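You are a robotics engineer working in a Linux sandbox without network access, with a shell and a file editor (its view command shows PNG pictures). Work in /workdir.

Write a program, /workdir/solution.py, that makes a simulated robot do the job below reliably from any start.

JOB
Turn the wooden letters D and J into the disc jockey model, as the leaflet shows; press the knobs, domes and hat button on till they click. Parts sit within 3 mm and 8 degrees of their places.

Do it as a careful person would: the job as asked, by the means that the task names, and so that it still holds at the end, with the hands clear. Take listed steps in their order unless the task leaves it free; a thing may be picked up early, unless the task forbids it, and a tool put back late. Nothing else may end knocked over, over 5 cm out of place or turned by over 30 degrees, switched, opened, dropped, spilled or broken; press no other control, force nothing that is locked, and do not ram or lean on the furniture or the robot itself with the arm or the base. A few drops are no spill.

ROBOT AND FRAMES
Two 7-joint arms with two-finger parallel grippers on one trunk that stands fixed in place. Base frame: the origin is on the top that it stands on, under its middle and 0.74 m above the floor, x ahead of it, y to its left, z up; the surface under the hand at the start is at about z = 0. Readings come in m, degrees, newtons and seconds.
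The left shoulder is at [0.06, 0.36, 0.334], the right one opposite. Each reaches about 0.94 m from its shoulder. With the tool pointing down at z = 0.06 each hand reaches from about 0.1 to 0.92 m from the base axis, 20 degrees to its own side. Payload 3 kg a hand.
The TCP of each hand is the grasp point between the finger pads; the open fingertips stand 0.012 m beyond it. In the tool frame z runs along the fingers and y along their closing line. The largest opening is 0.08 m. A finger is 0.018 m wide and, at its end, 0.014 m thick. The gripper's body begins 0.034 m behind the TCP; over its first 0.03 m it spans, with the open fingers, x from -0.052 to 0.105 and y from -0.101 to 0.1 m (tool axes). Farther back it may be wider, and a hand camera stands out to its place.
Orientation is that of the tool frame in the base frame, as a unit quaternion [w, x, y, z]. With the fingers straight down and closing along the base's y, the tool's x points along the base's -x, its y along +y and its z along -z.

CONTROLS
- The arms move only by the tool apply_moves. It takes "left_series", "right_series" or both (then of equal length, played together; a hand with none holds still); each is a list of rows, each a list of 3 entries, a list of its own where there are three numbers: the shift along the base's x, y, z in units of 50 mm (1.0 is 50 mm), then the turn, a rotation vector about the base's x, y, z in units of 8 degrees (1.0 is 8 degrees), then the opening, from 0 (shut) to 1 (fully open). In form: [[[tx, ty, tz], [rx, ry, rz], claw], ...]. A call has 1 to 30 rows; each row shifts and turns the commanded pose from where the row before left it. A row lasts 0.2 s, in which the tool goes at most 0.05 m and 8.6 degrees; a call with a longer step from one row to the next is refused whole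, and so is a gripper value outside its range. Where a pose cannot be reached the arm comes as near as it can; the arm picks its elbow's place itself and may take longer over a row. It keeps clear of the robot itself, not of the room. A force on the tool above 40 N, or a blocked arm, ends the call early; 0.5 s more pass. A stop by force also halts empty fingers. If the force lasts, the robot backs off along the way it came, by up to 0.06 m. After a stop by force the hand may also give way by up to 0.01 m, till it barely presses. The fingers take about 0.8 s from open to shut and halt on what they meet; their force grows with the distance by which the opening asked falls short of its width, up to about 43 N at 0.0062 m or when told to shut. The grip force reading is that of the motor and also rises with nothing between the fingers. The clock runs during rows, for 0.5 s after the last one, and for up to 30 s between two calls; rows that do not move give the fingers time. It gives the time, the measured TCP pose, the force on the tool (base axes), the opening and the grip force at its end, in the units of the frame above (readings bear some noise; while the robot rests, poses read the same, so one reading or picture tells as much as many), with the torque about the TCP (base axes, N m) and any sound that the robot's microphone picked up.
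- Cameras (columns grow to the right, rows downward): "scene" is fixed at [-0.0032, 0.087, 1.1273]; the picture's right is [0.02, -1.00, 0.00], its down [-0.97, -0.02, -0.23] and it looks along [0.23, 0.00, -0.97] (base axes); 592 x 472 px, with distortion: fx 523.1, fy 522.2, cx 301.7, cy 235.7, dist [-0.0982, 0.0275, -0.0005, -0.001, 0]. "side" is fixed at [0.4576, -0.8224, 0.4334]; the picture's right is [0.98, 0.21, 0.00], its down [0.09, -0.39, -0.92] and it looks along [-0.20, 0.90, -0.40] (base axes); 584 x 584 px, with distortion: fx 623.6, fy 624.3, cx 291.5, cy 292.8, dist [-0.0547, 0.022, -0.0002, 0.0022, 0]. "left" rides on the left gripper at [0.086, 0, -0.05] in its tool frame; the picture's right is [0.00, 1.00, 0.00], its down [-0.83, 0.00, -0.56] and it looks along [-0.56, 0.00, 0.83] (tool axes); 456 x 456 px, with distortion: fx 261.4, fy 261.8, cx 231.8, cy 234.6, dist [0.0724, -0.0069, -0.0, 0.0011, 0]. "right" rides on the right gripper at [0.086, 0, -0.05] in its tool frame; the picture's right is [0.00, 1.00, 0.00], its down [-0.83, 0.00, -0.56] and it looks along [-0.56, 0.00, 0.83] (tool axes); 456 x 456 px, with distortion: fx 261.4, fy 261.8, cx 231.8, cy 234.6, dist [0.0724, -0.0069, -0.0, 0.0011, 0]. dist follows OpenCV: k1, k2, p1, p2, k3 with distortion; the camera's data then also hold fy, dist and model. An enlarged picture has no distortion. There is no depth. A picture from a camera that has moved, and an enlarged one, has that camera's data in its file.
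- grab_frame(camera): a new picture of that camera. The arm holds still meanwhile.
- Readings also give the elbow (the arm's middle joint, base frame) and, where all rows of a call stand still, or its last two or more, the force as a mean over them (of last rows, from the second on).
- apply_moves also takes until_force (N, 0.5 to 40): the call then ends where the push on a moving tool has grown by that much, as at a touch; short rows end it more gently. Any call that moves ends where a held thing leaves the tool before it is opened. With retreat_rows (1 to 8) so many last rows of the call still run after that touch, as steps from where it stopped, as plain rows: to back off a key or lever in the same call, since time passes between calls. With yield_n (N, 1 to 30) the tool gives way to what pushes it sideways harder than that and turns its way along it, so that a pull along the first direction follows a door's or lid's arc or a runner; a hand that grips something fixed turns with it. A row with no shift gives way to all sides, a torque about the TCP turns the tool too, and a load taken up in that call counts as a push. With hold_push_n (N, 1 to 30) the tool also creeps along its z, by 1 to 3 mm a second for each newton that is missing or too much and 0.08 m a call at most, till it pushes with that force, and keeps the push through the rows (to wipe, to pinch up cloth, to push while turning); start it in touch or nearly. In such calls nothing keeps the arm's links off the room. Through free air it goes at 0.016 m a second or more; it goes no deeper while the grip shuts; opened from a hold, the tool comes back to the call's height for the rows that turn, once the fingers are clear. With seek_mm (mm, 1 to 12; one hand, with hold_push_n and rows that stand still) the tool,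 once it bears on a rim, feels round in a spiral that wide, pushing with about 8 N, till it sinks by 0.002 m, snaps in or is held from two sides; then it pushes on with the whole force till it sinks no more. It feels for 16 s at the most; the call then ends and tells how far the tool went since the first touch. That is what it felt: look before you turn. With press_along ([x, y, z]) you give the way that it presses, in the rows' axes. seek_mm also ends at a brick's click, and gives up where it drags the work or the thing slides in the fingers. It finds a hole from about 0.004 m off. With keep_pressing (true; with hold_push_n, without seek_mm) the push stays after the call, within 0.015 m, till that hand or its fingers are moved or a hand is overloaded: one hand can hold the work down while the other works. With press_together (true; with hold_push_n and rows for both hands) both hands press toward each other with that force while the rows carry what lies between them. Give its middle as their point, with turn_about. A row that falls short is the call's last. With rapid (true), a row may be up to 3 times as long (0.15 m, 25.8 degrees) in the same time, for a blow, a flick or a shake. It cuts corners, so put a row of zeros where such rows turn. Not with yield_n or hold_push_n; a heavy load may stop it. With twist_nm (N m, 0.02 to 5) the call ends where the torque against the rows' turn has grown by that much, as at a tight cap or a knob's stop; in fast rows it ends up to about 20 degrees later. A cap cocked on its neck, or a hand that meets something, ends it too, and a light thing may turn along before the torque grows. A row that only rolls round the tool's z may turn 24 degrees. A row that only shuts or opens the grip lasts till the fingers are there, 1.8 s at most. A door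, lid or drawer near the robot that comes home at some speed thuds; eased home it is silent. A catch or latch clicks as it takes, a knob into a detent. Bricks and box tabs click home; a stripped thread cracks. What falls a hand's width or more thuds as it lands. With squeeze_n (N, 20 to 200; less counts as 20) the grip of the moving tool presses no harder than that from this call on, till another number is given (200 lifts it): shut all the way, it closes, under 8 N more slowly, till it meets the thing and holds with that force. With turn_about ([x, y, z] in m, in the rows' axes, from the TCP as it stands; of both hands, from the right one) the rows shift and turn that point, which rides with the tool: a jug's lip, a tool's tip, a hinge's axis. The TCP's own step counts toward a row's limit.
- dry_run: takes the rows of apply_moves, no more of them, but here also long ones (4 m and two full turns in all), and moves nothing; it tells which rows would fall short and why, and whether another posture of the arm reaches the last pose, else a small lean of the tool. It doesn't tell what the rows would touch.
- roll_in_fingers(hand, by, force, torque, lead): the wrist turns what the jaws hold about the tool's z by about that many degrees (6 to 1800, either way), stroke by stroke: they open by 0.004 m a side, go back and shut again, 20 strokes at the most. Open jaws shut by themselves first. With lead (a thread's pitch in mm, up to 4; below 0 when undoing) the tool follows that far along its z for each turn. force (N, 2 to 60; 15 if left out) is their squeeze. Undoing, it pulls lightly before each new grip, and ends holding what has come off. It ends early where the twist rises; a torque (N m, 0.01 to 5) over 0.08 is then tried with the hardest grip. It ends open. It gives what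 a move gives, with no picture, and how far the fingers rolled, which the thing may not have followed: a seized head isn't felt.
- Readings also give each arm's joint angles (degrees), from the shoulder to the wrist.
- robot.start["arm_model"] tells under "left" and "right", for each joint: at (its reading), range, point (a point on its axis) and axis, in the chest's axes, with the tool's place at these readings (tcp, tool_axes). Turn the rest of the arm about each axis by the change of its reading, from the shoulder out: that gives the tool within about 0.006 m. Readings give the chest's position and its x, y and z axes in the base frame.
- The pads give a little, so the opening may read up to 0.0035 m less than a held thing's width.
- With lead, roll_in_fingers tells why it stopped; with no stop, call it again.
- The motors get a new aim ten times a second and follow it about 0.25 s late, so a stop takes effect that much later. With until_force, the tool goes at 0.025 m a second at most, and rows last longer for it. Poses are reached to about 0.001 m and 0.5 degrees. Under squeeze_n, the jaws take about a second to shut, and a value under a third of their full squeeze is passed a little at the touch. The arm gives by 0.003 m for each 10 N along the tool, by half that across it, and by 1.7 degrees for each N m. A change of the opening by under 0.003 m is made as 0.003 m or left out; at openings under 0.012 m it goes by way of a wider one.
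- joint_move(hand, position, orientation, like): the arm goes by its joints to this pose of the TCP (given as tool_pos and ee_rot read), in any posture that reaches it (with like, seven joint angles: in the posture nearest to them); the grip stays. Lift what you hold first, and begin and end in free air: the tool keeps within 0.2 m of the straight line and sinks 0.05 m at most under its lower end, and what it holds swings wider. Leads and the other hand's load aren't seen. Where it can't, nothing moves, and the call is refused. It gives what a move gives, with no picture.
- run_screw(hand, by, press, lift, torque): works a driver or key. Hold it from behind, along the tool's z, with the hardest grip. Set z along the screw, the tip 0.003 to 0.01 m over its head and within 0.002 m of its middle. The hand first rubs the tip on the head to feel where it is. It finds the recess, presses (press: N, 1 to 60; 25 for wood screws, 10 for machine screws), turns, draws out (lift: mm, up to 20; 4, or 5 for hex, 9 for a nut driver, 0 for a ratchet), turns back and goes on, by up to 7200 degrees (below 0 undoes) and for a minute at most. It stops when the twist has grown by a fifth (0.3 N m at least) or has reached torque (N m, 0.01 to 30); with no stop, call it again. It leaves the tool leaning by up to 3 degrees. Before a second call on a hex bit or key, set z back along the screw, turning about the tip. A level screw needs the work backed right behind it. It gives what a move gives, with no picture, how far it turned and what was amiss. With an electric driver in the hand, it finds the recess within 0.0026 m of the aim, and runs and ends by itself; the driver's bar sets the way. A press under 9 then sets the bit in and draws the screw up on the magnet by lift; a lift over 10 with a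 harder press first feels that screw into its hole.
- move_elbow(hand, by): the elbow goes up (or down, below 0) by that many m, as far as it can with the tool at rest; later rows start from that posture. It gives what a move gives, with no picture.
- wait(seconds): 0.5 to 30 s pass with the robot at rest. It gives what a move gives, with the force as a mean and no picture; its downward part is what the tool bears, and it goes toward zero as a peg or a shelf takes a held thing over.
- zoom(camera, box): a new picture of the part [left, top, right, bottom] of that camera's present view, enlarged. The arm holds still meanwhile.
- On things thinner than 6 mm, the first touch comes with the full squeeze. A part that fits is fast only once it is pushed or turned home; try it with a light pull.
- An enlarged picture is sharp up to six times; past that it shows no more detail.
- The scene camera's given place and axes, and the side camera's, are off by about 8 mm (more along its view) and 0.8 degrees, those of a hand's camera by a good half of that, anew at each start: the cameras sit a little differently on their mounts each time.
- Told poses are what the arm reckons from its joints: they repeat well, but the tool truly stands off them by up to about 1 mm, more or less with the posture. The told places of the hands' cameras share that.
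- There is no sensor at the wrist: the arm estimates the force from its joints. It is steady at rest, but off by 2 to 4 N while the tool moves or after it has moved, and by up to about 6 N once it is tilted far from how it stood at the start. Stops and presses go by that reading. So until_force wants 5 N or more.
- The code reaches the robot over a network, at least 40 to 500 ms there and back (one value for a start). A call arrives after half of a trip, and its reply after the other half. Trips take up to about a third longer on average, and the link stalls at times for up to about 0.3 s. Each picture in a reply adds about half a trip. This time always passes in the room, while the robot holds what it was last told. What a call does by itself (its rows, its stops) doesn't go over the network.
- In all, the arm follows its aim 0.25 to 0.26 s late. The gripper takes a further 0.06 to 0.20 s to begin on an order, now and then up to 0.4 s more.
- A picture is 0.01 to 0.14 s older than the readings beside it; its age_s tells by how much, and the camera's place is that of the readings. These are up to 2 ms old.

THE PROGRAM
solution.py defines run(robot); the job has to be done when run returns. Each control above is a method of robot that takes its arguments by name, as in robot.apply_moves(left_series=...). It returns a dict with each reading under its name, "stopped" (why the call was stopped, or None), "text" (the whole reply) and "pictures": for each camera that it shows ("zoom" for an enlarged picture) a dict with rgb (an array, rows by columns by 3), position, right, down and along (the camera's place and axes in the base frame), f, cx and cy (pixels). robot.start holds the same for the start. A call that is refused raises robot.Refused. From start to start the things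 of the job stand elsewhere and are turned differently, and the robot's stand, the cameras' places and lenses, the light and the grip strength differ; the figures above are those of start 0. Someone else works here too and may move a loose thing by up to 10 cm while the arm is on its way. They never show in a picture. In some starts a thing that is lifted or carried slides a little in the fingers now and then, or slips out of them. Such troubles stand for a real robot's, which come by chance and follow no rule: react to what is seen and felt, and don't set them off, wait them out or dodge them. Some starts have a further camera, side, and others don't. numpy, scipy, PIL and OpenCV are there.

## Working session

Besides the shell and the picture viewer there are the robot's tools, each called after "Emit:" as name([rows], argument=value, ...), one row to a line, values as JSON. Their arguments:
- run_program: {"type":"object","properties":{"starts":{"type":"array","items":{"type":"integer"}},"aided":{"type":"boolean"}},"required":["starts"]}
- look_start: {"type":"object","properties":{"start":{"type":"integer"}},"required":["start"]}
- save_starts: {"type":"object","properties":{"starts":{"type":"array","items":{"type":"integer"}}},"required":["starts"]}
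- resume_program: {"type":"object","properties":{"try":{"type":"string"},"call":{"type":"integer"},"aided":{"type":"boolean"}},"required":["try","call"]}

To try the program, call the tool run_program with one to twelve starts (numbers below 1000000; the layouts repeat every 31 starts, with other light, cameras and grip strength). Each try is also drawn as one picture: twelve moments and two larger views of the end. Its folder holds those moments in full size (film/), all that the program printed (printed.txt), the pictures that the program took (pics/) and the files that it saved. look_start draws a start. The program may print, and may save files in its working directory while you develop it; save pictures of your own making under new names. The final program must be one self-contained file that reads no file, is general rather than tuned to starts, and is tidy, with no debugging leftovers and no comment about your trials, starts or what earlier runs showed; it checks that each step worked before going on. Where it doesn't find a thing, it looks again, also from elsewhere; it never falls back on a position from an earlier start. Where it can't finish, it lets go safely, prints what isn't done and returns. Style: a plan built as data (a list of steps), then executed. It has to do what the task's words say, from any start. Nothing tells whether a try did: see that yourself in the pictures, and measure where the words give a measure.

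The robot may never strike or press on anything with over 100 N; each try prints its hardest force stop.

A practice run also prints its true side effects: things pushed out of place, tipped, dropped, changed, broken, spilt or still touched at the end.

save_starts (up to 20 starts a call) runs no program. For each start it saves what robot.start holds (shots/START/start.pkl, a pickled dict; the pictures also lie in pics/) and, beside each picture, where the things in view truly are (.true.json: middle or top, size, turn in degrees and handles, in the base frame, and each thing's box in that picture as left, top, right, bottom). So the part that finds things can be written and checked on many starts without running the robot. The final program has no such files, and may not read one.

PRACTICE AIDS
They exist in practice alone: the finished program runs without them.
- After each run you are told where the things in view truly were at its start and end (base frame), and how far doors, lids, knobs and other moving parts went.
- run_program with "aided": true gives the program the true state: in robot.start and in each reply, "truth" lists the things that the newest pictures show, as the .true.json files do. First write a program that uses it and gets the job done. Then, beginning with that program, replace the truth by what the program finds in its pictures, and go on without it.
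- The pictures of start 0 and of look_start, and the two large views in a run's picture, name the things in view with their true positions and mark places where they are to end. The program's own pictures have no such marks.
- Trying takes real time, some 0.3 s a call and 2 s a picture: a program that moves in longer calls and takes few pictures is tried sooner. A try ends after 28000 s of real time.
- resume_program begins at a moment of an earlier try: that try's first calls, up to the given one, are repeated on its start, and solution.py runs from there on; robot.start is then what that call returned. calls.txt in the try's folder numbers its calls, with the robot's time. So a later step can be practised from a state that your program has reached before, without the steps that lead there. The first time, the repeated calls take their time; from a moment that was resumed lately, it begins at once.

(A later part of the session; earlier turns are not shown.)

```bash
cd /workdir && cat src/80_work.py
```

```text
# ----------------------------------------------------------------------------
# Taking a part, and leaving it
# ----------------------------------------------------------------------------

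TOUCH_FORCE, GENTLE_FORCE, FIRM_FORCE, CLICK_FORCE = 5, 9, 18, 31
STIFFNESS = 3200  # of the arm, in N/m
HOME = 0.0025     # a push that ends within this of its goal has got there


class Watch:
    """Follows a group of bodies through the pictures of one approach."""

    def __init__(self, cell, name, bodies, prior, pivot):
        self.cell, self.name, self.bodies, self.prior, self.pivot = cell, name, bodies, prior, pivot
        self.views, self.motion = [], np.eye(4)

    def add(self, view):
        self.views.append(view)
        bodies = [body.moved(self.motion) for body in self.bodies]
        fit = fit_edges([(view, bodies) for view in self.views], self.cell.near(self.pivot, without=self.bodies), self.prior,
                        WIDE_REACHES if len(self.views) < 3 else WIDE_REACHES[1:], 300, pivot=carry(self.motion, self.pivot))
        self.motion = fit.motion @ self.motion
        say('   watch', diff(frame(pos=self.pivot), self.motion @ frame(pos=self.pivot)), 'share %.2f last %.2f of %.0f' % (fit.share, fit.last_share, fit.support[-1, 1]), 'sd', (np.sqrt(np.diag(fit.covariance))[:3] / MM).round(2))  #D
        keep(view, [body.moved(self.motion) for body in self.bodies], self.cell.near(self.pivot, without=self.bodies))  #D
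        if fit.refutes(self.cell.least_share):
            raise Setback(f'the {self.name} is not where it was')


def without_spin(part, motion):
    """The part after a motion, but not spun about its axis if it is round."""
    moved = part.moved(motion)
    if part.kind.turns == ROUND:
        moved.pose[:3, :3] = rot_onto(part.pose[:3, 2], moved.pose[:3, 2]) @ part.pose[:3, :3]
    return moved


def see_load(hand, around=np.zeros((0, 3))):
    """Takes a picture of the load and of some points, and finds how it sits in the fingers: as gripped, or slid."""
    view = hand.zoom_on(np.vstack([hand.load.moved(hand.pose).cloud, around]), 0.02 if len(around) else 0.012)
    view.riders.pop()
    gripped, pivot = hand.gripped.moved(view.tool), view.tool[:3, 3]

    def fitted(part, shift, angle, reaches):
        fit = fit_edges([(view, [part])], (), spread(shift, angle, view.tool), reaches, 300, 0.05, pivot=pivot)
        return fit, without_spin(part, fit.motion)

    def slid(part):
        return fitted(part, (5, 0.4, 5), (5, 15, 5), (9, 6) + WIDE_REACHES)

    firm, loose = fitted(gripped, (0.6, 0.3, 0.6), (1, 2.5, 1), (2.5,) + FINE_REACHES), slid(gripped)
    fit, part = loose if loose[0].share > firm[0].share + 0.1 else firm
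    if fit.refutes(0.75):
        motions = hand.cell.rng.normal(0, [5 * MM, 0, 5 * MM, 10 * DEG, 40 * DEG, 10 * DEG], (24, 6))
        starts = view.tool @ nudged(np.eye(4), motions, np.zeros(3)) @ hand.gripped.pose
        best = max((slid(Body(part.kind, pose)) for pose in starts), key=lambda option: option[0].evidence)
        fit, part = best if best[0].evidence > max(1.25 * fit.evidence, 15) else (fit, part)
    view.riders.append(part)
    hand.load = part.moved(inverse(view.tool))
    say('   load', diff(hand.gripped.pose, hand.load.pose), 'firm %.2f slid %.2f got %.2f of %.0f' % (firm[0].share, loose[0].share, fit.share, fit.support[0, 1]))  #D
    keep(view, [part], [])  #D
    if not alike(part.kind, hand.load.pose, hand.gripped.pose, 2 * MM, 4 * DEG):
        hand.gripped = hand.load
    hand.load_in_doubt = fit.refutes(hand.cell.least_share)
    return view


def close_in(cell, move):
    """Brings a hand to a part, picture by picture, and strikes it off the loose ones; gives it as last seen."""
    hand, lane = move.hand, move.lanes[0]
    say('nudge' if lane.slide.any() else 'take', desc(move.part), hand.side, 'cost %.2f' % move.cost, 'w %.0f' % (lane.width / MM), 'lean', *('%.0f' % (np.arccos(np.clip(-l.pose[2, 2], -1, 1)) / DEG) for l in move.lanes), (lane.slide / MM).round() if lane.slide.any() else '' if move.target.final else 'aside')  #D
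    hand.grip(lane.width + SLACK)
    hand.enter(lane)
    cell.loose.remove(move.part)
    part = lane.part
    watch = Watch(cell, 'part', [part], spread((4, 4, 1.5), (2, 2, 6)), part.centre)
    for distance in (STANDOFF, 0, None):
        watch.add(hand.zoom_on(part.cloud, 0.012))
        part = flattened(without_spin(lane.part, watch.motion))
        if distance is not None:
            if not lane.allows(part.pose @ lane.grasp):
                cell.loose.append(part)
                raise NoWay('the part lies otherwise than planned for')
            hand.creep(backed(part.pose @ lane.grasp, distance))
    return part


def take(cell, move):
    """Picks up a part and lifts it into free air. If that fails, the part is left to be found anew."""
    hand, lane, part = move.hand, move.lanes[0], close_in(cell, move)
    hand.grip(0)
    miss = inverse(hand.pose) @ part.pose @ lane.grasp
    say('   miss', diff(np.eye(4), miss), 'width %.1f force %.0f' % (hand.opening / MM, hand.reading('grip_force')), hand.reading('contact_force'))  #D
    if not -PAD_GIVE < hand.opening - lane.width < 2 * MM:
        hand.grip(lane.width + SLACK)
        raise Setback('the fingers did not close on the part')
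    kept = frame(turn(1, vector_of(miss[:3, :3])[1]), miss[:3, 3] * [1, 0, 1])
    hand.load = hand.gripped = Body(part.kind, kept @ inverse(lane.grasp))
    hand.load_width, hand.misfits = lane.width, 0
    hand.trail = [shifted(hand.pose, lane.ways[1][-1][:3, 3] - lane.pose[:3, 3])]
    hand.glide(shifted(hand.pose, 6 * MM * UP), 0.02)
    hand.back_out()
    see_load(hand)


def let_go(hand, lane):
    """Opens the fingers and draws them back; gives the part as it was left."""
    part, hand.load = hand.load.moved(hand.pose), None
    hand.grip(lane.width + SLACK)
    offset = hand.pose[:3, 3] - lane.pose[:3, 3]
    hand.trail = [frame(hand.pose[:3, :3], lane.ways[1][-1][:3, 3] + offset)]
    hand.glide(backed(hand.pose), 0.03)
    return part


def push(hand, goal, force):
    """Pushes down to a pose until a force has built up, and eases off; gives how far short of the pose it ended."""
    aim = shifted(goal, -(force / STIFFNESS + MM) * UP)
    stopped = hand.glide(aim, 0.012, until_force=force)
    reached = hand.pose
    say('   push %d' % force, bool(stopped), diff(goal, reached), hand.reading('contact_force'), sounds(hand.cell))  #D
    if not stopped:
        hand.play(hand.rows(reached[:3, 3] - aim[:3, 3], np.zeros(3), 2))
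    return reached[2, 3] - goal[2, 3]


def footing(cell, step):
    """The stage and the parts on which a step's part stands, directly or not."""
    names = set(step.after)
    for earlier in PLAN[::-1]:
        if earlier.name in names:
            names.update(earlier.after)
    return [body for body in cell.model if body.step is None or body.step.name in names]


def line_up(cell, hand, step, lane):
    """Brings the load to just over its peg, picture by picture; gives the tool's pose with the part home."""
    hand.enter(lane)
    seat, depth = lane.part.pose, step.depth * MM
    watch = Watch(cell, 'model', footing(cell, step), spread((3, 3, 1.5), (0.3, 0.3, 1.5)), seat[:3, 3])
    for height in (18 * MM, 5 * MM, 1 * MM):
        watch.add(see_load(hand, carry(seat, np.outer([0, depth], Z))))
        seat = level(watch.motion, watch.pivot) @ lane.part.pose
        goal = seat @ inverse(hand.load.pose)
        if hand.load_in_doubt:
            raise NoWay('it is not clear how the part sits in the fingers')
        if not lane.allows(goal):
            break
        if hand.pose[2, 3] > goal[2, 3] + depth + height:
            hand.creep(shifted(goal, (depth + height) * UP))
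    cell.move_model(watch.motion, watch.pivot)
    if not lane.allows(goal):
        raise NoWay('the part or the model has shifted')
    return goal


def fit_on(cell, hand, step, lane):
    """Pushes the load home on its peg, no harder than it takes, lets go and looks at it."""
    goal, snaps = line_up(cell, hand, step, lane), cell.snaps
    hand.trail.append(hand.pose)
    hand.misfits += 1
    short = push(hand, goal, GENTLE_FORCE)
    if short > HOME or (step.clicks and cell.snaps == snaps):
        short = push(hand, shifted(hand.pose, (goal[2, 3] - hand.pose[2, 3]) * UP), FIRM_FORCE)
    on_peg = step.depth * MM - HOME if step.clicks else HOME
    if short > on_peg:
        hand.play(hand.rows(np.zeros(3), np.zeros(3), 3), hold_push_n=12, press_along=[0, 0, -1], seek_mm=3)
        short = hand.pose[2, 3] - goal[2, 3]
        say('   seek', diff(goal, hand.pose), sounds(cell))  #D
    if short > on_peg:
        raise Setback('the part does not go home')
    let_go(hand, lane)
    cell.model.append(step.body(cell.model[0]))
    cell.clicked[step] = cell.snaps > snaps
    view = hand.zoom_on(cell.model[-1].cloud, 0.02)
    hand.back_out()
    if not cell.verify(cell.model[-1], [view]):
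        raise Setback('the part does not sit as it should')


def press_home(cell, step):
    """Presses on a part with the shut fingertips until it clicks."""
    part, snaps = cell.placed(step), cell.snaps
    move = plan_press(cell, part)
    hand, lane = move.hand, move.lanes[0]
    hand.grip(0)
    hand.enter(lane)
    watch = Watch(cell, 'model', footing(cell, step), spread((3, 3, 1.5), (0.3, 0.3, 1.5)), part.centre)
    watch.add(hand.zoom_on(part.cloud, 0.04))
    above = level(watch.motion, watch.pivot) @ lane.pose
    hand.creep(backed(above))
    hand.creep(above)
    hand.trail.append(hand.pose)
    for force in (CLICK_FORCE, CLICK_FORCE + 6):
        if cell.snaps == snaps:
            short = push(hand, shifted(above, -HOVER * UP), force)
    cell.clicked[step] = cell.snaps > snaps or abs(short) < HOME
    hand.back_out()
    if not cell.clicked[step]:
        raise Setback('the part does not click')


def nudge(cell, move):
    """Pushes a part over the table with a fingertip; it is then to be found anew."""
    hand, lane, part = move.hand, move.lanes[0], close_in(cell, move)
    hand.glide(shifted(hand.pose, lane.slide), 0.025, until_force=GUARD_FORCE)
    say('   nudged', diff(lane.pose, hand.pose), hand.reading('contact_force'), sounds(cell))  #D
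    eased = shifted(hand.pose, -3 * MM * unit(lane.slide))
    hand.trail = [shifted(eased, (lane.ways[1][-1][2, 3] - eased[2, 3]) * UP), eased]
    hand.shunned.append(lane.pose)
    cell.cast_doubt(part.centre + lane.slide)
    hand.back_out()


def set_down(cell, hand, lane):
    """Lowers the load onto a free spot until it touches and lets go; it is then to be found anew."""
    hand.enter(lane)
    see_load(hand)
    goal = lane.part.pose @ inverse(hand.load.pose)
    goal = goal if lane.allows(goal) and not hand.load_in_doubt else lane.pose
    hand.trail.append(hand.pose)
    if not hand.glide(shifted(goal, 0.012 * UP), 0.025, until_force=GUARD_FORCE):
        push(hand, goal, TOUCH_FORCE)
    cell.cast_doubt(let_go(hand, lane).centre)
    hand.back_out()
```

```bash
cd /workdir && cat src/70_cell.py
```

```text
# ----------------------------------------------------------------------------
# The robot in its room
# ----------------------------------------------------------------------------

LOOK_DIRECTIONS = np.array([turn(2, azimuth * DEG) @ turn(1, slant * DEG) @ UP for slant, azimuths in (
    (5, [0]), (28, range(0, 360, 45)), (48, range(15, 360, 30))) for azimuth in azimuths])
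IN_PLACE = (2.8 * MM, 7.5 * DEG)


def flattened(part):
    """The part laid exactly on the face on which it lies as near as can be seen; else as it is."""
    ups = part.kind.rests[:, 2, :3] @ part.pose[:3, :3].T
    up = ups[ups[:, 2].argmax()]
    if angle_between(up, UP) * part.shape.radius > 1.2 * MM:
        return part
    return part.moved(nudged(np.eye(4), np.r_[0, 0, 0, vector_of(rot_onto(up, UP))], part.centre))


class Cell:
    """The robot and what it knows of its surroundings."""

    def __init__(self, robot):
        self.robot, self.reply = robot, robot.start
        self.rng = np.random.default_rng(1)
        self.hands = [Hand(self, side) for side in ('left', 'right')]
        self.corner, self.doubt = None, 0.03
        self.mounts = [Body(TRUNK, np.eye(4))] + [Body(FOOT, frame(pos=hand.chain.shoulder * [1, 1, 0]))
                                                  for hand in self.hands]
        self.furniture = []  # the leaflet and the boards
        self.model = []      # the stage and the parts that stand on it
        self.loose = []      # the other parts, as far as they are found
        self.cloth = np.zeros((0, 3))
        self.active = self.hands[0]  # the hand that moved last
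        self.snaps = 0       # how many clicks were heard
        self.clicked = {}    # for each step, whether its part has clicked
        self.attempts, self.patience = Counter(), 0
        self.stops = Counter()  # for each step, how often its part was put down on the way
        self.vetted = []     # the loose parts that were checked for getting hemmed in by the model
        self.rescues = 0     # how many of them had to be moved early
        self.setbacks = 0    # since a step was last completed
        self.refusals = 0    # how many of them were lanes that an arm could not enter
        self.doubts = []     # places that need a new look

    def call(self, name, **arguments):
        reply = getattr(self.robot, name)(**arguments)
        self.reply = {**self.reply, **reply}
        self.snaps += any(line.startswith('heard') and ('snap' in line or 'click' in line)
                          for line in reply['text'].splitlines())
        return reply

    # -- keeping track of the work

    def placed(self, step):
        return next((body for body in self.model if body.step is step), None)

    def done(self, step):
        return bool(self.placed(step)) and (not step.clicks or self.clicked.get(step, False))

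    def next_step(self):
        names = {body.step.name for body in self.model[1:]}
        return next((step for step in PLAN if not self.done(step) and names.issuperset(step.after)
                     and self.attempts[step] < self.patience), None)

    def missing(self):
        """The kinds of the parts that are not known to be on the model, on the table or in a hand."""
        known = self.model[1:] + self.loose + [hand.load for hand in self.hands if hand.load]
        return list((Counter(step.kind for step in PLAN) - Counter(body.kind for body in known)).elements())

    def note_setback(self, look_again):
        self.setbacks += 1
        if self.active.lane:
            self.active.shunned.append(self.active.lane.pose)
        if look_again and self.model:
            self.cast_doubt(self.active.pose[:3, 3])

    def cast_doubt(self, point):
        self.doubts.append(np.r_[np.clip(point[:2], np.maximum(self.corner[:2] - TABLE, [0.1, -9]), self.corner[:2]), 0])

    def forget_setbacks(self):
        self.setbacks = self.refusals = 0
        for hand in self.hands:
            hand.lane, hand.shunned = None, []

    @property
    def whim(self):
        """How much chance has a say in a choice, so that a new attempt differs from the last."""
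        return min(0.1 * self.setbacks, 0.5)

    @property
    def berth(self):
        """How much further off the feet to plan, after the controller has turned a lane down."""
        return 4 * MM * (self.refusals % 3)

    @property
    def least_share(self):
        """How much of a thing's outline a picture has to show; less once it was looked for again and again."""
        return max(0.66 - 0.05 * self.setbacks, 0.4)

    # -- the lie of things

    @property
    def bodies(self):
        return self.mounts + self.furniture + self.model + self.loose

    @contextmanager
    def supposing(self, model, loose):
        actual, self.model, self.loose = (self.model, self.loose), model, loose
        try:
            yield
        finally:
            self.model, self.loose = actual

    def near(self, point, distance=0.2, without=()):
        return [body for body in self.bodies
                if body not in without and norm(body.centre - point) < body.shape.radius + distance]

    def space(self, hand, other_q=None, more=(), without=()):
        other = hand.other
        pose = other.pose if other_q is None else other.chain.tool(other_q)
        riding = other.riding_balls()
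        balls = np.vstack([other.balls(other_q), np.c_[carry(pose, riding[:, :3]), riding[:, 3]]])
        balls[:len(BALLS), 3] += 0.015 * (BALL_LINK > 2)
        balls = np.vstack([balls] + [arm.chain.keep_out + [0, 0, 0, self.berth] for arm in self.hands])
        bodies = [body for body in self.bodies if body not in without] + list(more)
        return Space(bodies, self.cloth, self.corner - self.doubt, balls)

    def floor_under(self, points):
        """The height of the table, a board or the stage under each point."""
        floor = np.zeros(points.shape[:-1])
        for body in self.furniture + self.model[:1]:
            corners = body.shape.corners[:8]
            over = box_distance(carry(inverse(body.pose), points)[..., :2], corners.min(0)[:2], corners.max(0)[:2]) < 0
            floor = np.maximum(floor, over * corners[:, 2].max())
        return floor

    def on_table(self, points, margin):
        inward = (self.corner - points)[..., :2]
        return np.all((inward > margin) & (inward < TABLE - margin), -1)

    def settled(self, part):
        """The pose of a part as it would lie: flat on a face and on its floor, if it is all but so."""
        pose = part.pose
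        if part.kind.turns == ROUND:
            pose = pose @ frame(turn(2, np.arctan2(pose[2, 0], -pose[2, 1])))
        part = flattened(Body(part.kind, pose))
        sinks = np.min(part.cloud[:, 2] - self.floor_under(part.cloud))
        return shifted(part.pose, -sinks * UP) if abs(sinks) < 2.5 * MM else part.pose

    def free_spots(self, part, count=3):
        """Places with a level floor and room round them, where a part can be put down; the best first."""
        spots = np.array(list(itertools.product(np.arange(0.16, self.corner[0] - 0.12, 0.02), np.arange(-0.5, 0.51, 0.02), [0])))
        ring = turn(2, np.arange(12) * 30 * DEG) @ X
        floors = self.floor_under(spots[:, None] + np.vstack([ring * part.shape.radius * share for share in (0.5, 1.2)]))
        spots = (spots + floors[:, :1] * UP)[(np.ptp(floors, axis=1) == 0) & self.on_table(spots, 0.14)]
        points = np.vstack([self.cloth] + [body.cloud for body in self.bodies if body is not part])
        room = cKDTree(points[points[:, 2] > 0.008, :2]).query(spots[:, :2])[0]
        merit = np.minimum(room, 0.12) - 0.3 * np.abs(spots[:, 0] - 0.38) - 0.08 * np.abs(spots[:, 1])
        merit = np.where(room > part.shape.radius + 0.02, merit + self.rng.normal(0, 0.1 * self.whim, len(merit)), -np.inf)
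        for _ in range(count):
            if np.isfinite(merit.max()):
                yield spots[merit.argmax()]
                merit[norm(spots - spots[merit.argmax()]) < 0.1] = -np.inf

    def move_model(self, motion, pivot):
        for body in self.model:
            body.move(level(motion, pivot))

    def hands_for(self, point):
        """The hands, the better placed first."""
        return sorted(self.hands, key=lambda hand: norm(hand.chain.shoulder - point) + 0.1 * hand.parked - bool(hand.load))

    # -- taking pictures

    def first_look(self):
        views = [View(self.call('zoom', camera=name, box=[0, 0, *picture['rgb'].shape[1::-1]])['pictures']['zoom'],
                      Camera()) for name, picture in self.robot.start['pictures'].items()]
        self.corner = find_corner(views)
        self.furniture = [Body(LEAFLET, frame(pos=self.corner + LEAFLET_FROM_CORNER))]

    def overview(self, hand, eye, target):
        """Pictures of the table from about a given place."""
        offsets = np.array([(0, 0, 0), (-0.06, 0, 0.03), (0, -0.07 * np.sign(eye[1]), 0), (0, 0, 0.08)])
        options = [camera_poses(target, [unit(eye + offset - target)], [norm(eye + offset - target)], (22, 32))[0]
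                   for offset in offsets]
        hand.other.park()
        if hand.go_to_any(np.concatenate(options), np.repeat([0, 0.6, 0.6, 0.8], len(options[0]))) is None:
            return []
        return hand.tiles(2)

    def survey(self):
        views, jitter = [], 0.04 * bool(self.model or self.setbacks)
        middle = self.corner[1] - TABLE[1] / 2
        for hand, side in zip(self.hands, (1, -1)):
            for x, y in ((0.2, 0.16), (0.46, 0.16), (0.5, 0.47), (0.26, 0.5)):
                eye = np.array([x, middle + side * y, 0.42]) + self.rng.uniform(-jitter, jitter, 3)
                views += self.overview(hand, eye, np.array([0.18 + 0.45 * x, eye[1] - 0.02 * side, 0]))
        return views

    def go_look(self, points, earlier, hands=None, without=(), distances=(0.19, 0.25)):
        """Brings a camera to where it sees points from another side than the earlier views; gives its hand, or None."""
        centre = (points.min(0) + points.max(0)) / 2
        others = self.near(centre, without=without)
        samples = points[spread_out(points, 12)] + 0.004 * UP
        costs = [4 * np.mean(nearest_depth(others, eye, samples - eye) < 0.97) for eye in centre + 0.22 * LOOK_DIRECTIONS]
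        for view in earlier:
            closeness = np.minimum(1, (0.25 / norm(view.eye - centre)) ** 2)
            costs += 3 * closeness * np.exp(-(angle_between(LOOK_DIRECTIONS, view.eye - centre) / (45 * DEG)) ** 2)
        poses, which, distance = camera_poses(centre, LOOK_DIRECTIONS, distances, (12, 28))
        high = carry(poses, np.vstack([box_corners(HAND_BOXES), 0.012 * Z + np.outer([1, -1], 0.055 * Y)]))
        high = high[..., 2].min(1) > TRAVEL_HEIGHT
        for hand in hands or self.hands_for(centre):
            hand.other.park()
            if hand.go_to_any(poses[high], (np.array(costs)[which] + 4 * distance)[high]) is not None:
                return hand

    def look(self, points, earlier, count, **options):
        """Up to count close pictures of points."""
        views = []
        for _ in range(count):
            hand = self.go_look(points, earlier + views, **options)
            if hand:
                views.append(hand.zoom_on(points, 0.022))
        return views

    # -- finding things

    def sights(self, views, points, without=()):
        """The views that show some of the points, read for paints."""
        views = [view for view in views if view.holds(view.project(points)[0]).mean() > 0.25]
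        sights = [Sight(view, self.near(points.mean(0), 0.3, without), self.corner) for view in views]
        return [sight for sight in sights if np.mean(sight.labels_at(points) != UNSEEN) > 0.25]

    def learn_from(self, body, views):
        """Improves the mount of each camera that has seen a body from three sides."""
        for hand in self.hands:
            own = [(view, [body]) for view in views if view.camera is hand.camera]
            if len(own) > 2:
                fit = fit_edges(own, self.near(body.centre, without=[body]), spread(3, 5), (2.5, 1.5, 0.8, 0.8),
                                wobble=1.0, blur=0.3, learn=True)
                if fit.share > 0.7:
                    hand.camera.correction, hand.camera.covariance = fit.lesson

    def examine(self, blob, views, keen):
        """The missing part that a blob is, if any; takes further views where it is in doubt."""
        sights = []
        for looks, most_rivalry in ((0, 0.8), (2, 0.9), (2, 0.93), (2, 1)):
            views += self.look(blob.points, [sight.view for sight in sights], looks)
            sights = self.sights(views, blob.points)
            blobs = find_blobs(sights, np.maximum(blob.points.min(0) - 0.008, [-9, -9, 0]), blob.points.max(0) + 0.008,
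                               0.0025)
            blob = next((new for new in blobs if new.colour == blob.colour), None)
            kinds = [kind for kind in dict.fromkeys(self.missing()) if blob and blob.may_be(kind)]
            if not kinds:
                return None
            findings = search(kinds, blob, sights, self.near(blob.centre), self.rng)
            if findings: say('   examine', desc(findings[0].body), 'views %d share %.2f colour %.2f rival %.2f' % (len(sights), findings[0].fit.share, findings[0].colour, rivalry(findings)))  #D
            if findings and findings[0].convincing and len(sights) > 2 and rivalry(findings) <= most_rivalry:
                break
            if not (findings and findings[0].fit.share > 0.55 or keen and most_rivalry < 0.93):
                return None
        if findings[0].plausible:
            self.learn_from(findings[0].body, [sight.view for sight in sights])
            return findings[0].body

    def identify(self, views, middle, reach):
        """Adds the missing parts that lie within reach of a place to the loose ones."""
        views, top = list(views), max(0.08, max(body.cloud[:, 2].max() for body in self.model) + 0.04)
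        low = np.maximum(middle - reach, [0, self.corner[1] - TABLE[1], 0])
        high = np.r_[np.minimum(middle + reach, self.corner)[:2], top]
        blobs = find_blobs([Sight(view, self.bodies, self.corner) for view in views], low, high, 0.004)
        cloths = [blob.points for blob in blobs if blob.volume > 0.0008 and blob.colour < WHITE]
        if cloths and not len(self.cloth):
            self.cloth = heaped(cloths[0])
        supports = cKDTree(np.vstack([body.cloud for body in self.model]))
        blobs = [blob for blob in blobs if blob.points[:, 2].min() < 0.05 or supports.query(blob.points)[0].min() < 0.015]
        blobs.sort(key=lambda blob: (blob.points[:, 2].min() > 0.02, blob.colour))
        for keen, blob in itertools.product((False, True), blobs):
            while any(map(blob.may_be, self.missing())) and (body := self.examine(blob, views, keen)):
                goals = [step.body(self.model[0]) for step in PLAN if step.kind is body.kind and not self.placed(step)]
                goals = [goal for goal in goals if alike(body.kind, body.pose, goal.pose, *IN_PLACE)]
                self.model += goals
                self.loose += [] if goals else [body]

    @property
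    def table_middle(self):
        return self.corner - np.r_[TABLE / 2, 0]

    def model_on(self, slab_pose, views):
        """The stage near a slab, turned as its pegs and what stands on them show, and how well it fits the views."""
        views = [view for view in views if view.holds(view.project(carry(slab_pose, STAGE.shape.cloud))[0]).mean() > 0.2]
        model, options = self.model or [Body(STAGE, np.eye(4))], [(0, None)]
        for half_turn, offset in itertools.product((0, np.pi) if views else (), 11 * MM * np.array([0 * X, X, -X, Y, -Y])):
            stage = Body(STAGE, slab_pose @ frame(turn(2, half_turn), offset))
            stage = stage.moved(fit_edges([(view, [stage]) for view in views], (), spread((8, 8, 0.3), (0.05, 0.05, 2)),
                                          (9, 6, 3, 1.5), 400, 0.5, 0.3).motion)
            parts = [part.moved(stage.pose @ inverse(model[0].pose)) for part in model[1:]]
            fit = fit_edges([(view, [Body(STAGE_PEGS, stage.pose)] + parts) for view in views], (),
                            spread((1, 1, 0.3), (0.05, 0.05, 0.3)), (2, 1), 200, 0.5, 0.3)
            options.append((fit.share, [stage] + parts))
        return max(options, key=lambda option: option[0])

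    def find_stage(self, views):
        slabs, options = [], []
        while len(slabs) < 4 and not any(share > 0.6 for share, _ in options):
            slabs.append(find_slab(views, STAGE, self.table_middle, 0.45, range(0, 180, 2), slabs, 0.05))
            options.append(self.model_on(slabs[-1].pose, views))
            say('   stage', desc(slabs[-1]), 'share %.2f' % options[-1][0])  #D
        share, model = max(options, key=lambda option: option[0])
        if share > 0.5:
            self.model, self.vetted = model, []

    def find_furniture(self, views):
        def refined(body, shift, angle, reaches):
            prior = spread((shift, shift, 0.1), (0.01, 0.01, angle))
            return body.moved(fit_edges([(view, [body]) for view in views], (), prior, reaches, 400, 0.5, 0.5).motion)

        self.corner, self.doubt = find_corner(views, self.corner, (0.04, 0.04)), 0.012
        leaflet = refined(Body(LEAFLET, frame(pos=self.corner + LEAFLET_FROM_CORNER)), 15, 3, (20, 12, 6, 3, 2))
        self.find_stage(views)
        left, right = (find_slab(views, BOARD, self.table_middle + side * 0.3 * Y, 0.25, range(-20, 21), self.model[:1], 0.19)
                       for side in (1, -1))
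        self.furniture = [leaflet, refined(left, 4, 1, (4, 3, 2)), Body(PEG_BOARD, refined(right, 4, 1, (4, 3, 2)).pose)]

    # -- looking again

    def verify(self, part, views):
        """Whether a part of the model sits in its place; takes further views where in doubt, and strikes it off if not."""
        views, others = list(views), self.near(part.centre, without=[part])
        for looks in (0, 2, 2):
            views += self.look(part.cloud, views, looks, without=[part])
            sights = self.sights(views, part.cloud, [part])
            if not sights:
                continue
            turned = look_alikes(part)[2:3] if part.kind.turns == 1 else []
            findings = [weigh(body, sights, others, spread((1.2, 1.2, 3), 4)) for body in [part] + turned]
            best = findings[0]
            say('   verify', part.step.name, diff(part.pose, best.body.pose), 'views %d share %.2f of %.0f colour %.2f rival %.2f' % (len(sights), best.fit.share, best.fit.support[:, 1].sum(), best.colour, rivalry(findings)))  #D
            keep(sights[-1].view, [best.body], others)  #D
            if (best.convincing and best.fit.evidence > 15 and rivalry(findings) < 0.9
                    and alike(part.kind, best.body.pose, part.pose, *IN_PLACE)):
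                return True
        if not sights or (best.plausible and rivalry(findings) < 1.1
                          and alike(part.kind, best.body.pose, part.pose, *np.multiply(IN_PLACE, 1.3))):
            return True
        self.model.remove(part)
        return False

    def model_fit(self, views):
        return fit_edges([(view, self.model) for view in views], self.loose, spread((5, 5, 1), (0.1, 0.1, 2)),
                         (8, 5, 3, 1.5, 0.8), 120, 0.6, 0.2)

    def check_model(self, views):
        """Follows the stage if it was moved, and checks the parts on it from the top down."""
        views = [view for view in views if view.holds(view.project(self.model[0].cloud)[0]).mean() > 0.1]
        fit = self.model_fit(views) if views else None
        if fit is None or fit.support[:, 1].sum() < 300:
            return
        say('   model', diff(self.model[0].pose, fit.motion @ self.model[0].pose), 'share %.2f of %.0f' % (fit.share, fit.support[:, 1].sum()))  #D
        if fit.share > 0.5:
            self.move_model(fit.motion, self.model[0].centre)
        else:
            views = self.look_over(self.model[0].centre, 0.25)
            self.find_stage(views)
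        for part in self.model[:0:-1]:
            if not any(part.step.name in other.step.after for other in self.model[1:]):
                self.verify(part, views)

    def check_loose(self, views):
        """Forgets the loose parts that the views don't show where they were."""
        for part in list(self.loose):
            sights = self.sights(views, part.cloud, [part])
            if len(sights) > 1:
                finding = weigh(part, sights, self.near(part.centre, without=[part]))
                if not (finding.plausible and alike(part.kind, finding.body.pose, part.pose, 4 * MM, 10 * DEG)):
                    say('   forget', desc(part), 'share %.2f colour %.2f' % (finding.fit.share, finding.colour), diff(part.pose, finding.body.pose))  #D
                    self.loose.remove(part)

    def look_over(self, place, reach):
        """Pictures from three sides of all that lies within reach of a place."""
        ring = place * [1, 1, 0] + turn(2, np.arange(12) * 30 * DEG) @ (reach * X) + 0.02 * UP
        return self.look(ring, [], 3, distances=(0.32, 0.38))

    def review(self, place):
        """Looks again at what lies round a place, and further afield if a part has gone."""
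        say('review', place.round(3))  #D
        views = self.look_over(place, 0.16)
        if self.model[0].shape.depth(carry(inverse(self.model[0].pose), place[None]))[0] < 0.06:
            self.check_model(views)
        self.check_loose(views)
        self.identify(views, place, 0.2)
        if self.missing():
            self.review_table()

    def review_table(self):
        say('review table', [KNAME[k] for k in self.missing()])  #D
        views = self.survey()
        self.check_model(views)
        self.check_loose(views)
        self.identify(views, self.table_middle, TABLE[1] / 2)

    def inspect(self):
        """Looks the whole model over, and for any part that has left it."""
        points, count = np.vstack([body.cloud for body in self.model]), len(self.model)
        self.check_model(self.look(points, [], 3, without=self.model, distances=(0.32, 0.38)))
        if len(self.model) < count:
            self.review(self.model[0].centre * [1, 1, 0])
```

```bash
cd /workdir && cat src/60_hand.py
```

```text
# ----------------------------------------------------------------------------
# A hand with its arm and its camera
# ----------------------------------------------------------------------------

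ROW_TIME, ROW_SHIFT, ROW_TURN, MAX_ROWS = 0.2, 0.05, 8 * DEG, 30
TOOL_DOWN = np.diag([-1.0, 1.0, -1.0])
GUARD_FORCE = 10
PAD_GIVE = 0.0042


class Setback(Exception):
    """Something didn't go as planned; the step may be tried again."""


class NoWay(Setback):
    """A setback that casts no doubt on where things are."""


class Hand:
    def __init__(self, cell, side):
        start = cell.robot.start
        self.cell, self.side = cell, side
        self.chain = Chain(side, start)
        self.camera = Camera()
        self.optics = start['pictures'][side]
        self.asked_opening = start[f'{side}_gripper_width']
        self.load = None     # the part between the fingers as last seen, with its pose in the tool frame
        self.gripped = None  # the same as it was gripped, or as it came to rest after a slide
        self.load_width, self.load_in_doubt = 0.0, False
        self.misfits = 0     # how often the load was pushed at its peg
        self.parked = self.calibrated = False
        self.lane = None     # the lane that was entered last
        self.trail = []      # the poses by which the hand gets back into free air, the last one first
        self.shunned = []    # tool poses at which something went wrong
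        self.offsets = []    # of the camera's told place from the tool's, in the base frame
        height = (self.optics['position'] - carry(self.told_pose, CAMERA_MOUNT[:3, 3]))[2]
        self.inset = height / self.optics['along'][2] if abs(height) > 0.7 * MM else 0  # the same, along its view
        self.drift = np.eye(4)  # from the tool's pose as read to its pose as the last picture gives it

    def reading(self, name):
        return np.array(self.cell.reply[f'{self.side}_{name}'], float)

    @property
    def other(self):
        return next(hand for hand in self.cell.hands if hand is not self)

    @property
    def q(self):
        return self.chain.from_reading(self.reading('joint angles'))

    @property
    def pose(self):
        return self.told_pose @ self.drift

    @property
    def told_pose(self):
        return frame(Rotation.from_quat(np.roll(self.reading('ee_rot'), -1)).as_matrix(), self.reading('tool_pos'))

    @property
    def opening(self):
        return float(self.reading('gripper_width'))

    def balls(self, q=None):
        return np.c_[self.chain.balls(self.chain.links(self.q if q is None else q)), BALL_RADIUS]

    def riding_balls(self):
        """Balls in the tool frame round the fingers and what they hold."""
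        return np.vstack([finger_balls(self.opening)] + ([load_balls(self.load)] if self.load else []))

    def fingers(self, pose):
        return finger_bodies(FINGER, pose, self.opening)

    # -- seeing

    def snap(self, box):
        """An enlarged picture, placed in the same frame as the arm's own readings."""
        picture = dict(self.cell.call('zoom', camera=self.side, box=[float(b) for b in box])['pictures']['zoom'])
        picture['position'] = picture['position'] - self.inset * np.array(picture['along'])
        if len(self.offsets) < 24:
            self.offsets.append(picture['position'] - carry(self.told_pose, CAMERA_MOUNT[:3, 3]))
        picture['position'] = picture['position'] - np.mean(self.offsets, 0)
        view = View(picture, self.camera, balls=np.vstack([self.balls()[BALL_LINK < 5], self.other.balls()]))
        self.drift = inverse(self.told_pose) @ view.tool
        view.riders = self.fingers(view.tool) + self.other.fingers(self.other.pose) + [Body(HAND_BLOCKS, self.other.pose)]
        view.riders += [hand.load.moved(hand.pose) for hand in (self.other, self) if hand.load]
        return view

    def zoom_on(self, points, margin):
        """A picture of points with a margin round them."""
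        local = carry(inverse(self.pose @ CAMERA_MOUNT @ self.camera.correction), points)
        flat = local[:, :2] / np.maximum(local[:, 2:], 0.02)
        flat *= 1 + self.optics['dist'][0] * np.minimum(np.sum(flat ** 2, 1, keepdims=True), 2)
        size = min(self.optics['rgb'].shape[:2])
        pixels = np.clip(flat * self.optics['f'] + [self.optics['cx'], self.optics['cy']], 0, size)
        half = np.ptp(pixels, axis=0).max() / 2 + margin * self.optics['f'] / max(np.median(local[:, 2]), 0.05)
        half = np.clip(half, size / 12, size / 2)
        middle = np.clip((pixels.min(0) + pixels.max(0)) / 2, half, size - half)
        return self.snap([*(middle - half), *(middle + half)])

    def tiles(self, count):
        step = min(self.optics['rgb'].shape[:2]) / count
        return [self.snap(np.array([i, j, i + 1, j + 1]) * step) for i in range(count) for j in range(count)]

    def calibrate(self):
        """Finds how the camera sits on the hand from the fingers, at two openings."""
        sightings = []
        for opening in (0.02, MAX_OPENING):
            self.grip(opening)
            for index, finger in enumerate(self.fingers(self.pose)):
                view = self.zoom_on(carry(finger.pose, [[0, 0.007, 0]]), 0.023)
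                sightings.append((view, self.fingers(view.tool)))
                view.riders = []
        fits = []
        for depth in (0, -9 * MM, 9 * MM):
            self.camera.correction = frame(pos=depth * Z)
            for reaches in ((9, 6, 4, 2.5), (3, 1.5, 0.8, 0.4, 0.4)):
                fit = fit_edges(sightings, prior=spread(0.05, 0.01), reaches=reaches, wobble=0.05, blur=0.25, learn=True)
                self.camera.correction = fit.lesson[0]
            fits.append(fit)
        fit = max(fits, key=lambda fit: fit.share)
        self.camera.correction, self.camera.covariance = fit.lesson[0], fit.lesson[1] * 2
        whites = []
        for view, fingers in sightings:
            pixels = np.argwhere(np.ones(view.size // 8)) * 8
            for finger in fingers:
                _, normals, colours = trace_body(finger, view.eye, view.rays(pixels))
                facing = (colours == WHITE) & (normals @ finger.pose[:3, :3].T @ view.tool[:3, 0] > 0.7)
                whites.append(view.raw[tuple(pixels[facing].T[::-1])] + 1.0)
        whites = np.vstack(whites)
        self.camera.gain = np.float32(np.median(whites.mean(1, keepdims=True) / whites, 0).clip(0.85, 1.18))
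        self.calibrated = True

    # -- moving

    def rows(self, shift, rotation, count):
        claw = float(np.clip(self.asked_opening / MAX_OPENING, 0, 1))
        return [[(shift / count / ROW_SHIFT).tolist(), (rotation / count / ROW_TURN).tolist(), claw]] * count

    def command(self, name, **arguments):
        """Moves the arm, and notices if its load has gone."""
        self.parked, self.cell.active = False, self
        reply = self.cell.call(name, **arguments)
        if reply['stopped'] and arguments.get('until_force') not in (5, 9, 18, 31): say('   stopped', self.side, reply['stopped'], self.pose[:3, 3].round(3), self.reading('contact_force'), self.q.round(2))  #D
        if self.load and self.opening < self.load_width - PAD_GIVE:
            self.load = None
            raise Setback(f'a part has slipped out of the {self.side} hand')
        return reply

    def play(self, rows, **options):
        return self.command('apply_moves', **{f'{self.side}_series': rows}, **options)

    def grip(self, opening):
        self.asked_opening = min(opening, MAX_OPENING)
        return self.play(self.rows(np.zeros(3), np.zeros(3), 1))

    def glide(self, goal, speed=0.15, **options):
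        """Moves the tool straight to a pose; gives the reason if the move was stopped."""
        shift, rotation = steps_between(self.pose, goal)
        count = max(1, int(np.ceil(max(norm(shift) / (speed * ROW_TIME), norm(rotation) / (0.8 * ROW_TURN)))))
        rows = self.rows(shift, rotation, count)
        for first in range(0, count, MAX_ROWS):
            stopped = self.play(rows[first:first + MAX_ROWS], **options)['stopped']
            if stopped:
                return stopped

    def creep(self, goal):
        """Moves slowly along a lane, where nothing should be in the way."""
        self.trail.append(self.pose)
        if self.glide(goal, 0.025, until_force=GUARD_FORCE) or gap(self.pose, goal)[0] > 3 * MM:
            raise Setback(f'the {self.side} hand met something')

    def back_out(self):
        """Follows the trail into free air, gently at first."""
        stops = 0
        while self.trail and stops < 4:
            goal = self.trail[-1]
            distance = gap(self.pose, goal)[0]
            if distance > 15 * MM and (stops or len(self.trail) > 1):
                self.glide(between(self.pose, goal, 6 * MM / distance), 0.015)
            if self.glide(goal, 0.06 / (1 + stops)):
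                stops += 1
            else:
                self.trail.pop()

    def can_follow(self, space, way):
        rows = [self.rows(*steps_between(a, b), 1)[0] for a, b in zip([self.pose] + way, way)]
        trial = self.cell.call('dry_run', **{f'{self.side}_series': rows})
        cost = follow_ways(self.chain, space, self.q[None], [way], 0.003)[1][0]
        if cost > 1 or 'every row is in reach' not in trial['text']: say('   dry', trial['text'], cost, self.q.round(2))  #D
        return np.isfinite(cost) and 'every row is in reach' in trial['text']

    def enter(self, lane):
        """Goes to the entry of a lane, in a posture from which the arm can follow it."""
        self.other.park(lane.part.centre)
        self.lane, self.cell.active = lane, self
        space, tried = self.cell.space(self), []
        for q in lane.postures:
            if len(tried) < 5 and all(travel_of(q, other) > 0.12 for other in tried):
                tried.append(q)
                inward = [*lane.ways[0][::-1], lane.pose, *lane.ways[1]]
                if self.travel(space, q) and self.can_follow(space, inward):
                    return
        self.cell.refusals += 1
        raise NoWay(f'the {self.side} arm finds no way there')

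    def postures(self, space, poses, costs, extra, samples=24):
        """Postures clear of everything that reach any of the poses, with the pose's index, the best first."""
        q, valid = self.chain.solve(poses, samples)
        valid &= self.chain.margin(q) > 6 * DEG
        which, q = np.nonzero(valid)[0], q[valid]
        order = np.argsort(np.asarray(costs)[which] + self.chain.awkwardness(q) + 0.3 * travel_of(q, self.q))[:3000]
        for batch in np.array_split(order, len(order) // 100 + 1):
            if len(batch):
                room, own = space.arm_gaps(self.chain, q[batch], extra)
                yield from ((q[i], which[i]) for i in batch[(room > 0.015) & (own > 0.04)])

    def swing_to(self, q):
        """Goes to a posture by the joints; tells whether the controller agreed."""
        pose = self.chain.tool(q)
        try:
            reply = self.command('joint_move', hand=self.side, position=pose[:3, 3].tolist(),
                                 orientation=np.roll(Rotation.from_matrix(pose[:3, :3]).as_quat(), 1).tolist(),
                                 like=self.chain.to_reading(q))
        except self.cell.robot.Refused:
            return False
        if reply['stopped']:
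            raise Setback(f'the {self.side} arm was stopped on its way: {reply["stopped"]}')
        return True

    def edge_to(self, space, q):
        """Goes most of the way to a posture by the joints and the rest by rows, which may pass nearer to the robot."""
        start = self.q
        for rest in (0.2, 0.45):
            near = q + (start - q) * min(1, rest / travel_of(start, q))
            if travel_of(start, near) < 0.01 or self.swing_to(near):
                way = list(self.chain.tool(np.linspace(near, q, 4)[1:]))
                return (travel_of(self.q, near) < 0.2 and self.can_follow(space, way)
                        and not any(self.glide(pose, 0.08) for pose in way))
        return False

    def travel(self, space, goal):
        """Goes to a posture through free air; tells whether it got there."""
        route = find_route(self.chain, space, self.q, goal, self.riding_balls(), self.cell.rng)
        return route is not None and all(
            (self.swing_to(q) or self.edge_to(space, q)) and travel_of(self.q, q) < 0.45 for q in route)

    def go_to_any(self, poses, costs):
        """Goes to the best of several tool poses; gives its index, or None."""
        space, tried = self.cell.space(self), []
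        for q, index in self.postures(space, poses, costs, self.riding_balls()):
            if all(travel_of(q, other) > 0.15 for other in tried):
                if self.travel(space, q):
                    return index
                tried.append(q)
                if len(tried) == 6:
                    break

    def rest_postures(self):
        """Folded high over the shoulder, the most outward first, then with the upper arm twisted; a load stays over the table."""
        outward = 1 if self.side == 'left' else -1
        return np.array([(outward * (heading - twist), lean, outward * twist, bend, 0, 92, roll)
                         for twist, lean, bend in ((0, -43, -129), (40, -25, -112), (75, -20, -105))
                         for heading in range(15 if self.load else 75, -16, -15) for roll in (0, 90, -90)]) * DEG

    def headroom(self, q, work):
        """How far, as far as it matters, a posture keeps from the air over a place where the other hand works."""
        column = np.r_[work[:2], 0] + np.outer((0.25, 0.32, 0.39), UP)
        gaps = norm(self.chain.balls(self.chain.links(q))[..., None, :] - column) - BALL_RADIUS[:, None]
        return np.minimum(gaps.min((-1, -2)), 0.12)

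    def rest_posture(self, work):
        cell = self.cell
        space = Space(cell.mounts + cell.furniture, cell.cloth, cell.corner - cell.doubt, np.array([[9.0, 0, 0, 0]]))
        q = self.rest_postures()
        room = np.minimum(space.arm_gaps(self.chain, q, self.riding_balls())[0], 0.035)
        return q[np.argmax(5 * room + self.headroom(q, work) - 0.003 * np.abs(q[:, 2]))]

    def park(self, work=X):
        """Takes the arm out of the way of the other, which is to work at a place."""
        goal = self.rest_posture(work)
        if not self.parked or self.headroom(self.q, work) < self.headroom(goal, work) - 0.02:
            if not any(self.travel(self.cell.space(self), goal) for _ in range(2)) and not self.parked:
                poses = shifted(self.chain.tool(goal), self.cell.rng.normal(0, 0.03, (20, 3)))
                if self.go_to_any(poses, np.zeros(len(poses))) is None:
                    raise NoWay(f'the {self.side} arm finds no way to its rest')
            self.parked = True


def camera_poses(point, directions, distances, leans):
    """Tool poses from which the camera sees a point from the given directions, so many degrees off the tool's z."""
    poses, origins = [], []
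    for index, direction in enumerate(directions):
        for lean in leans:
            upright_rot = rot_onto(turn(1, -lean * DEG) @ Z, -direction)
            rots = rot_of(np.outer(np.arange(12) * 30 * DEG, direction)) @ upright_rot
            for distance in distances:
                poses.append(frame(rots, point + distance * direction - rots @ CAMERA_MOUNT[:3, 3]))
                origins += [(index, distance)] * 12
    poses, origins = np.concatenate(poses), np.array(origins)
    return poses, origins[:, 0].astype(int), origins[:, 1]
```

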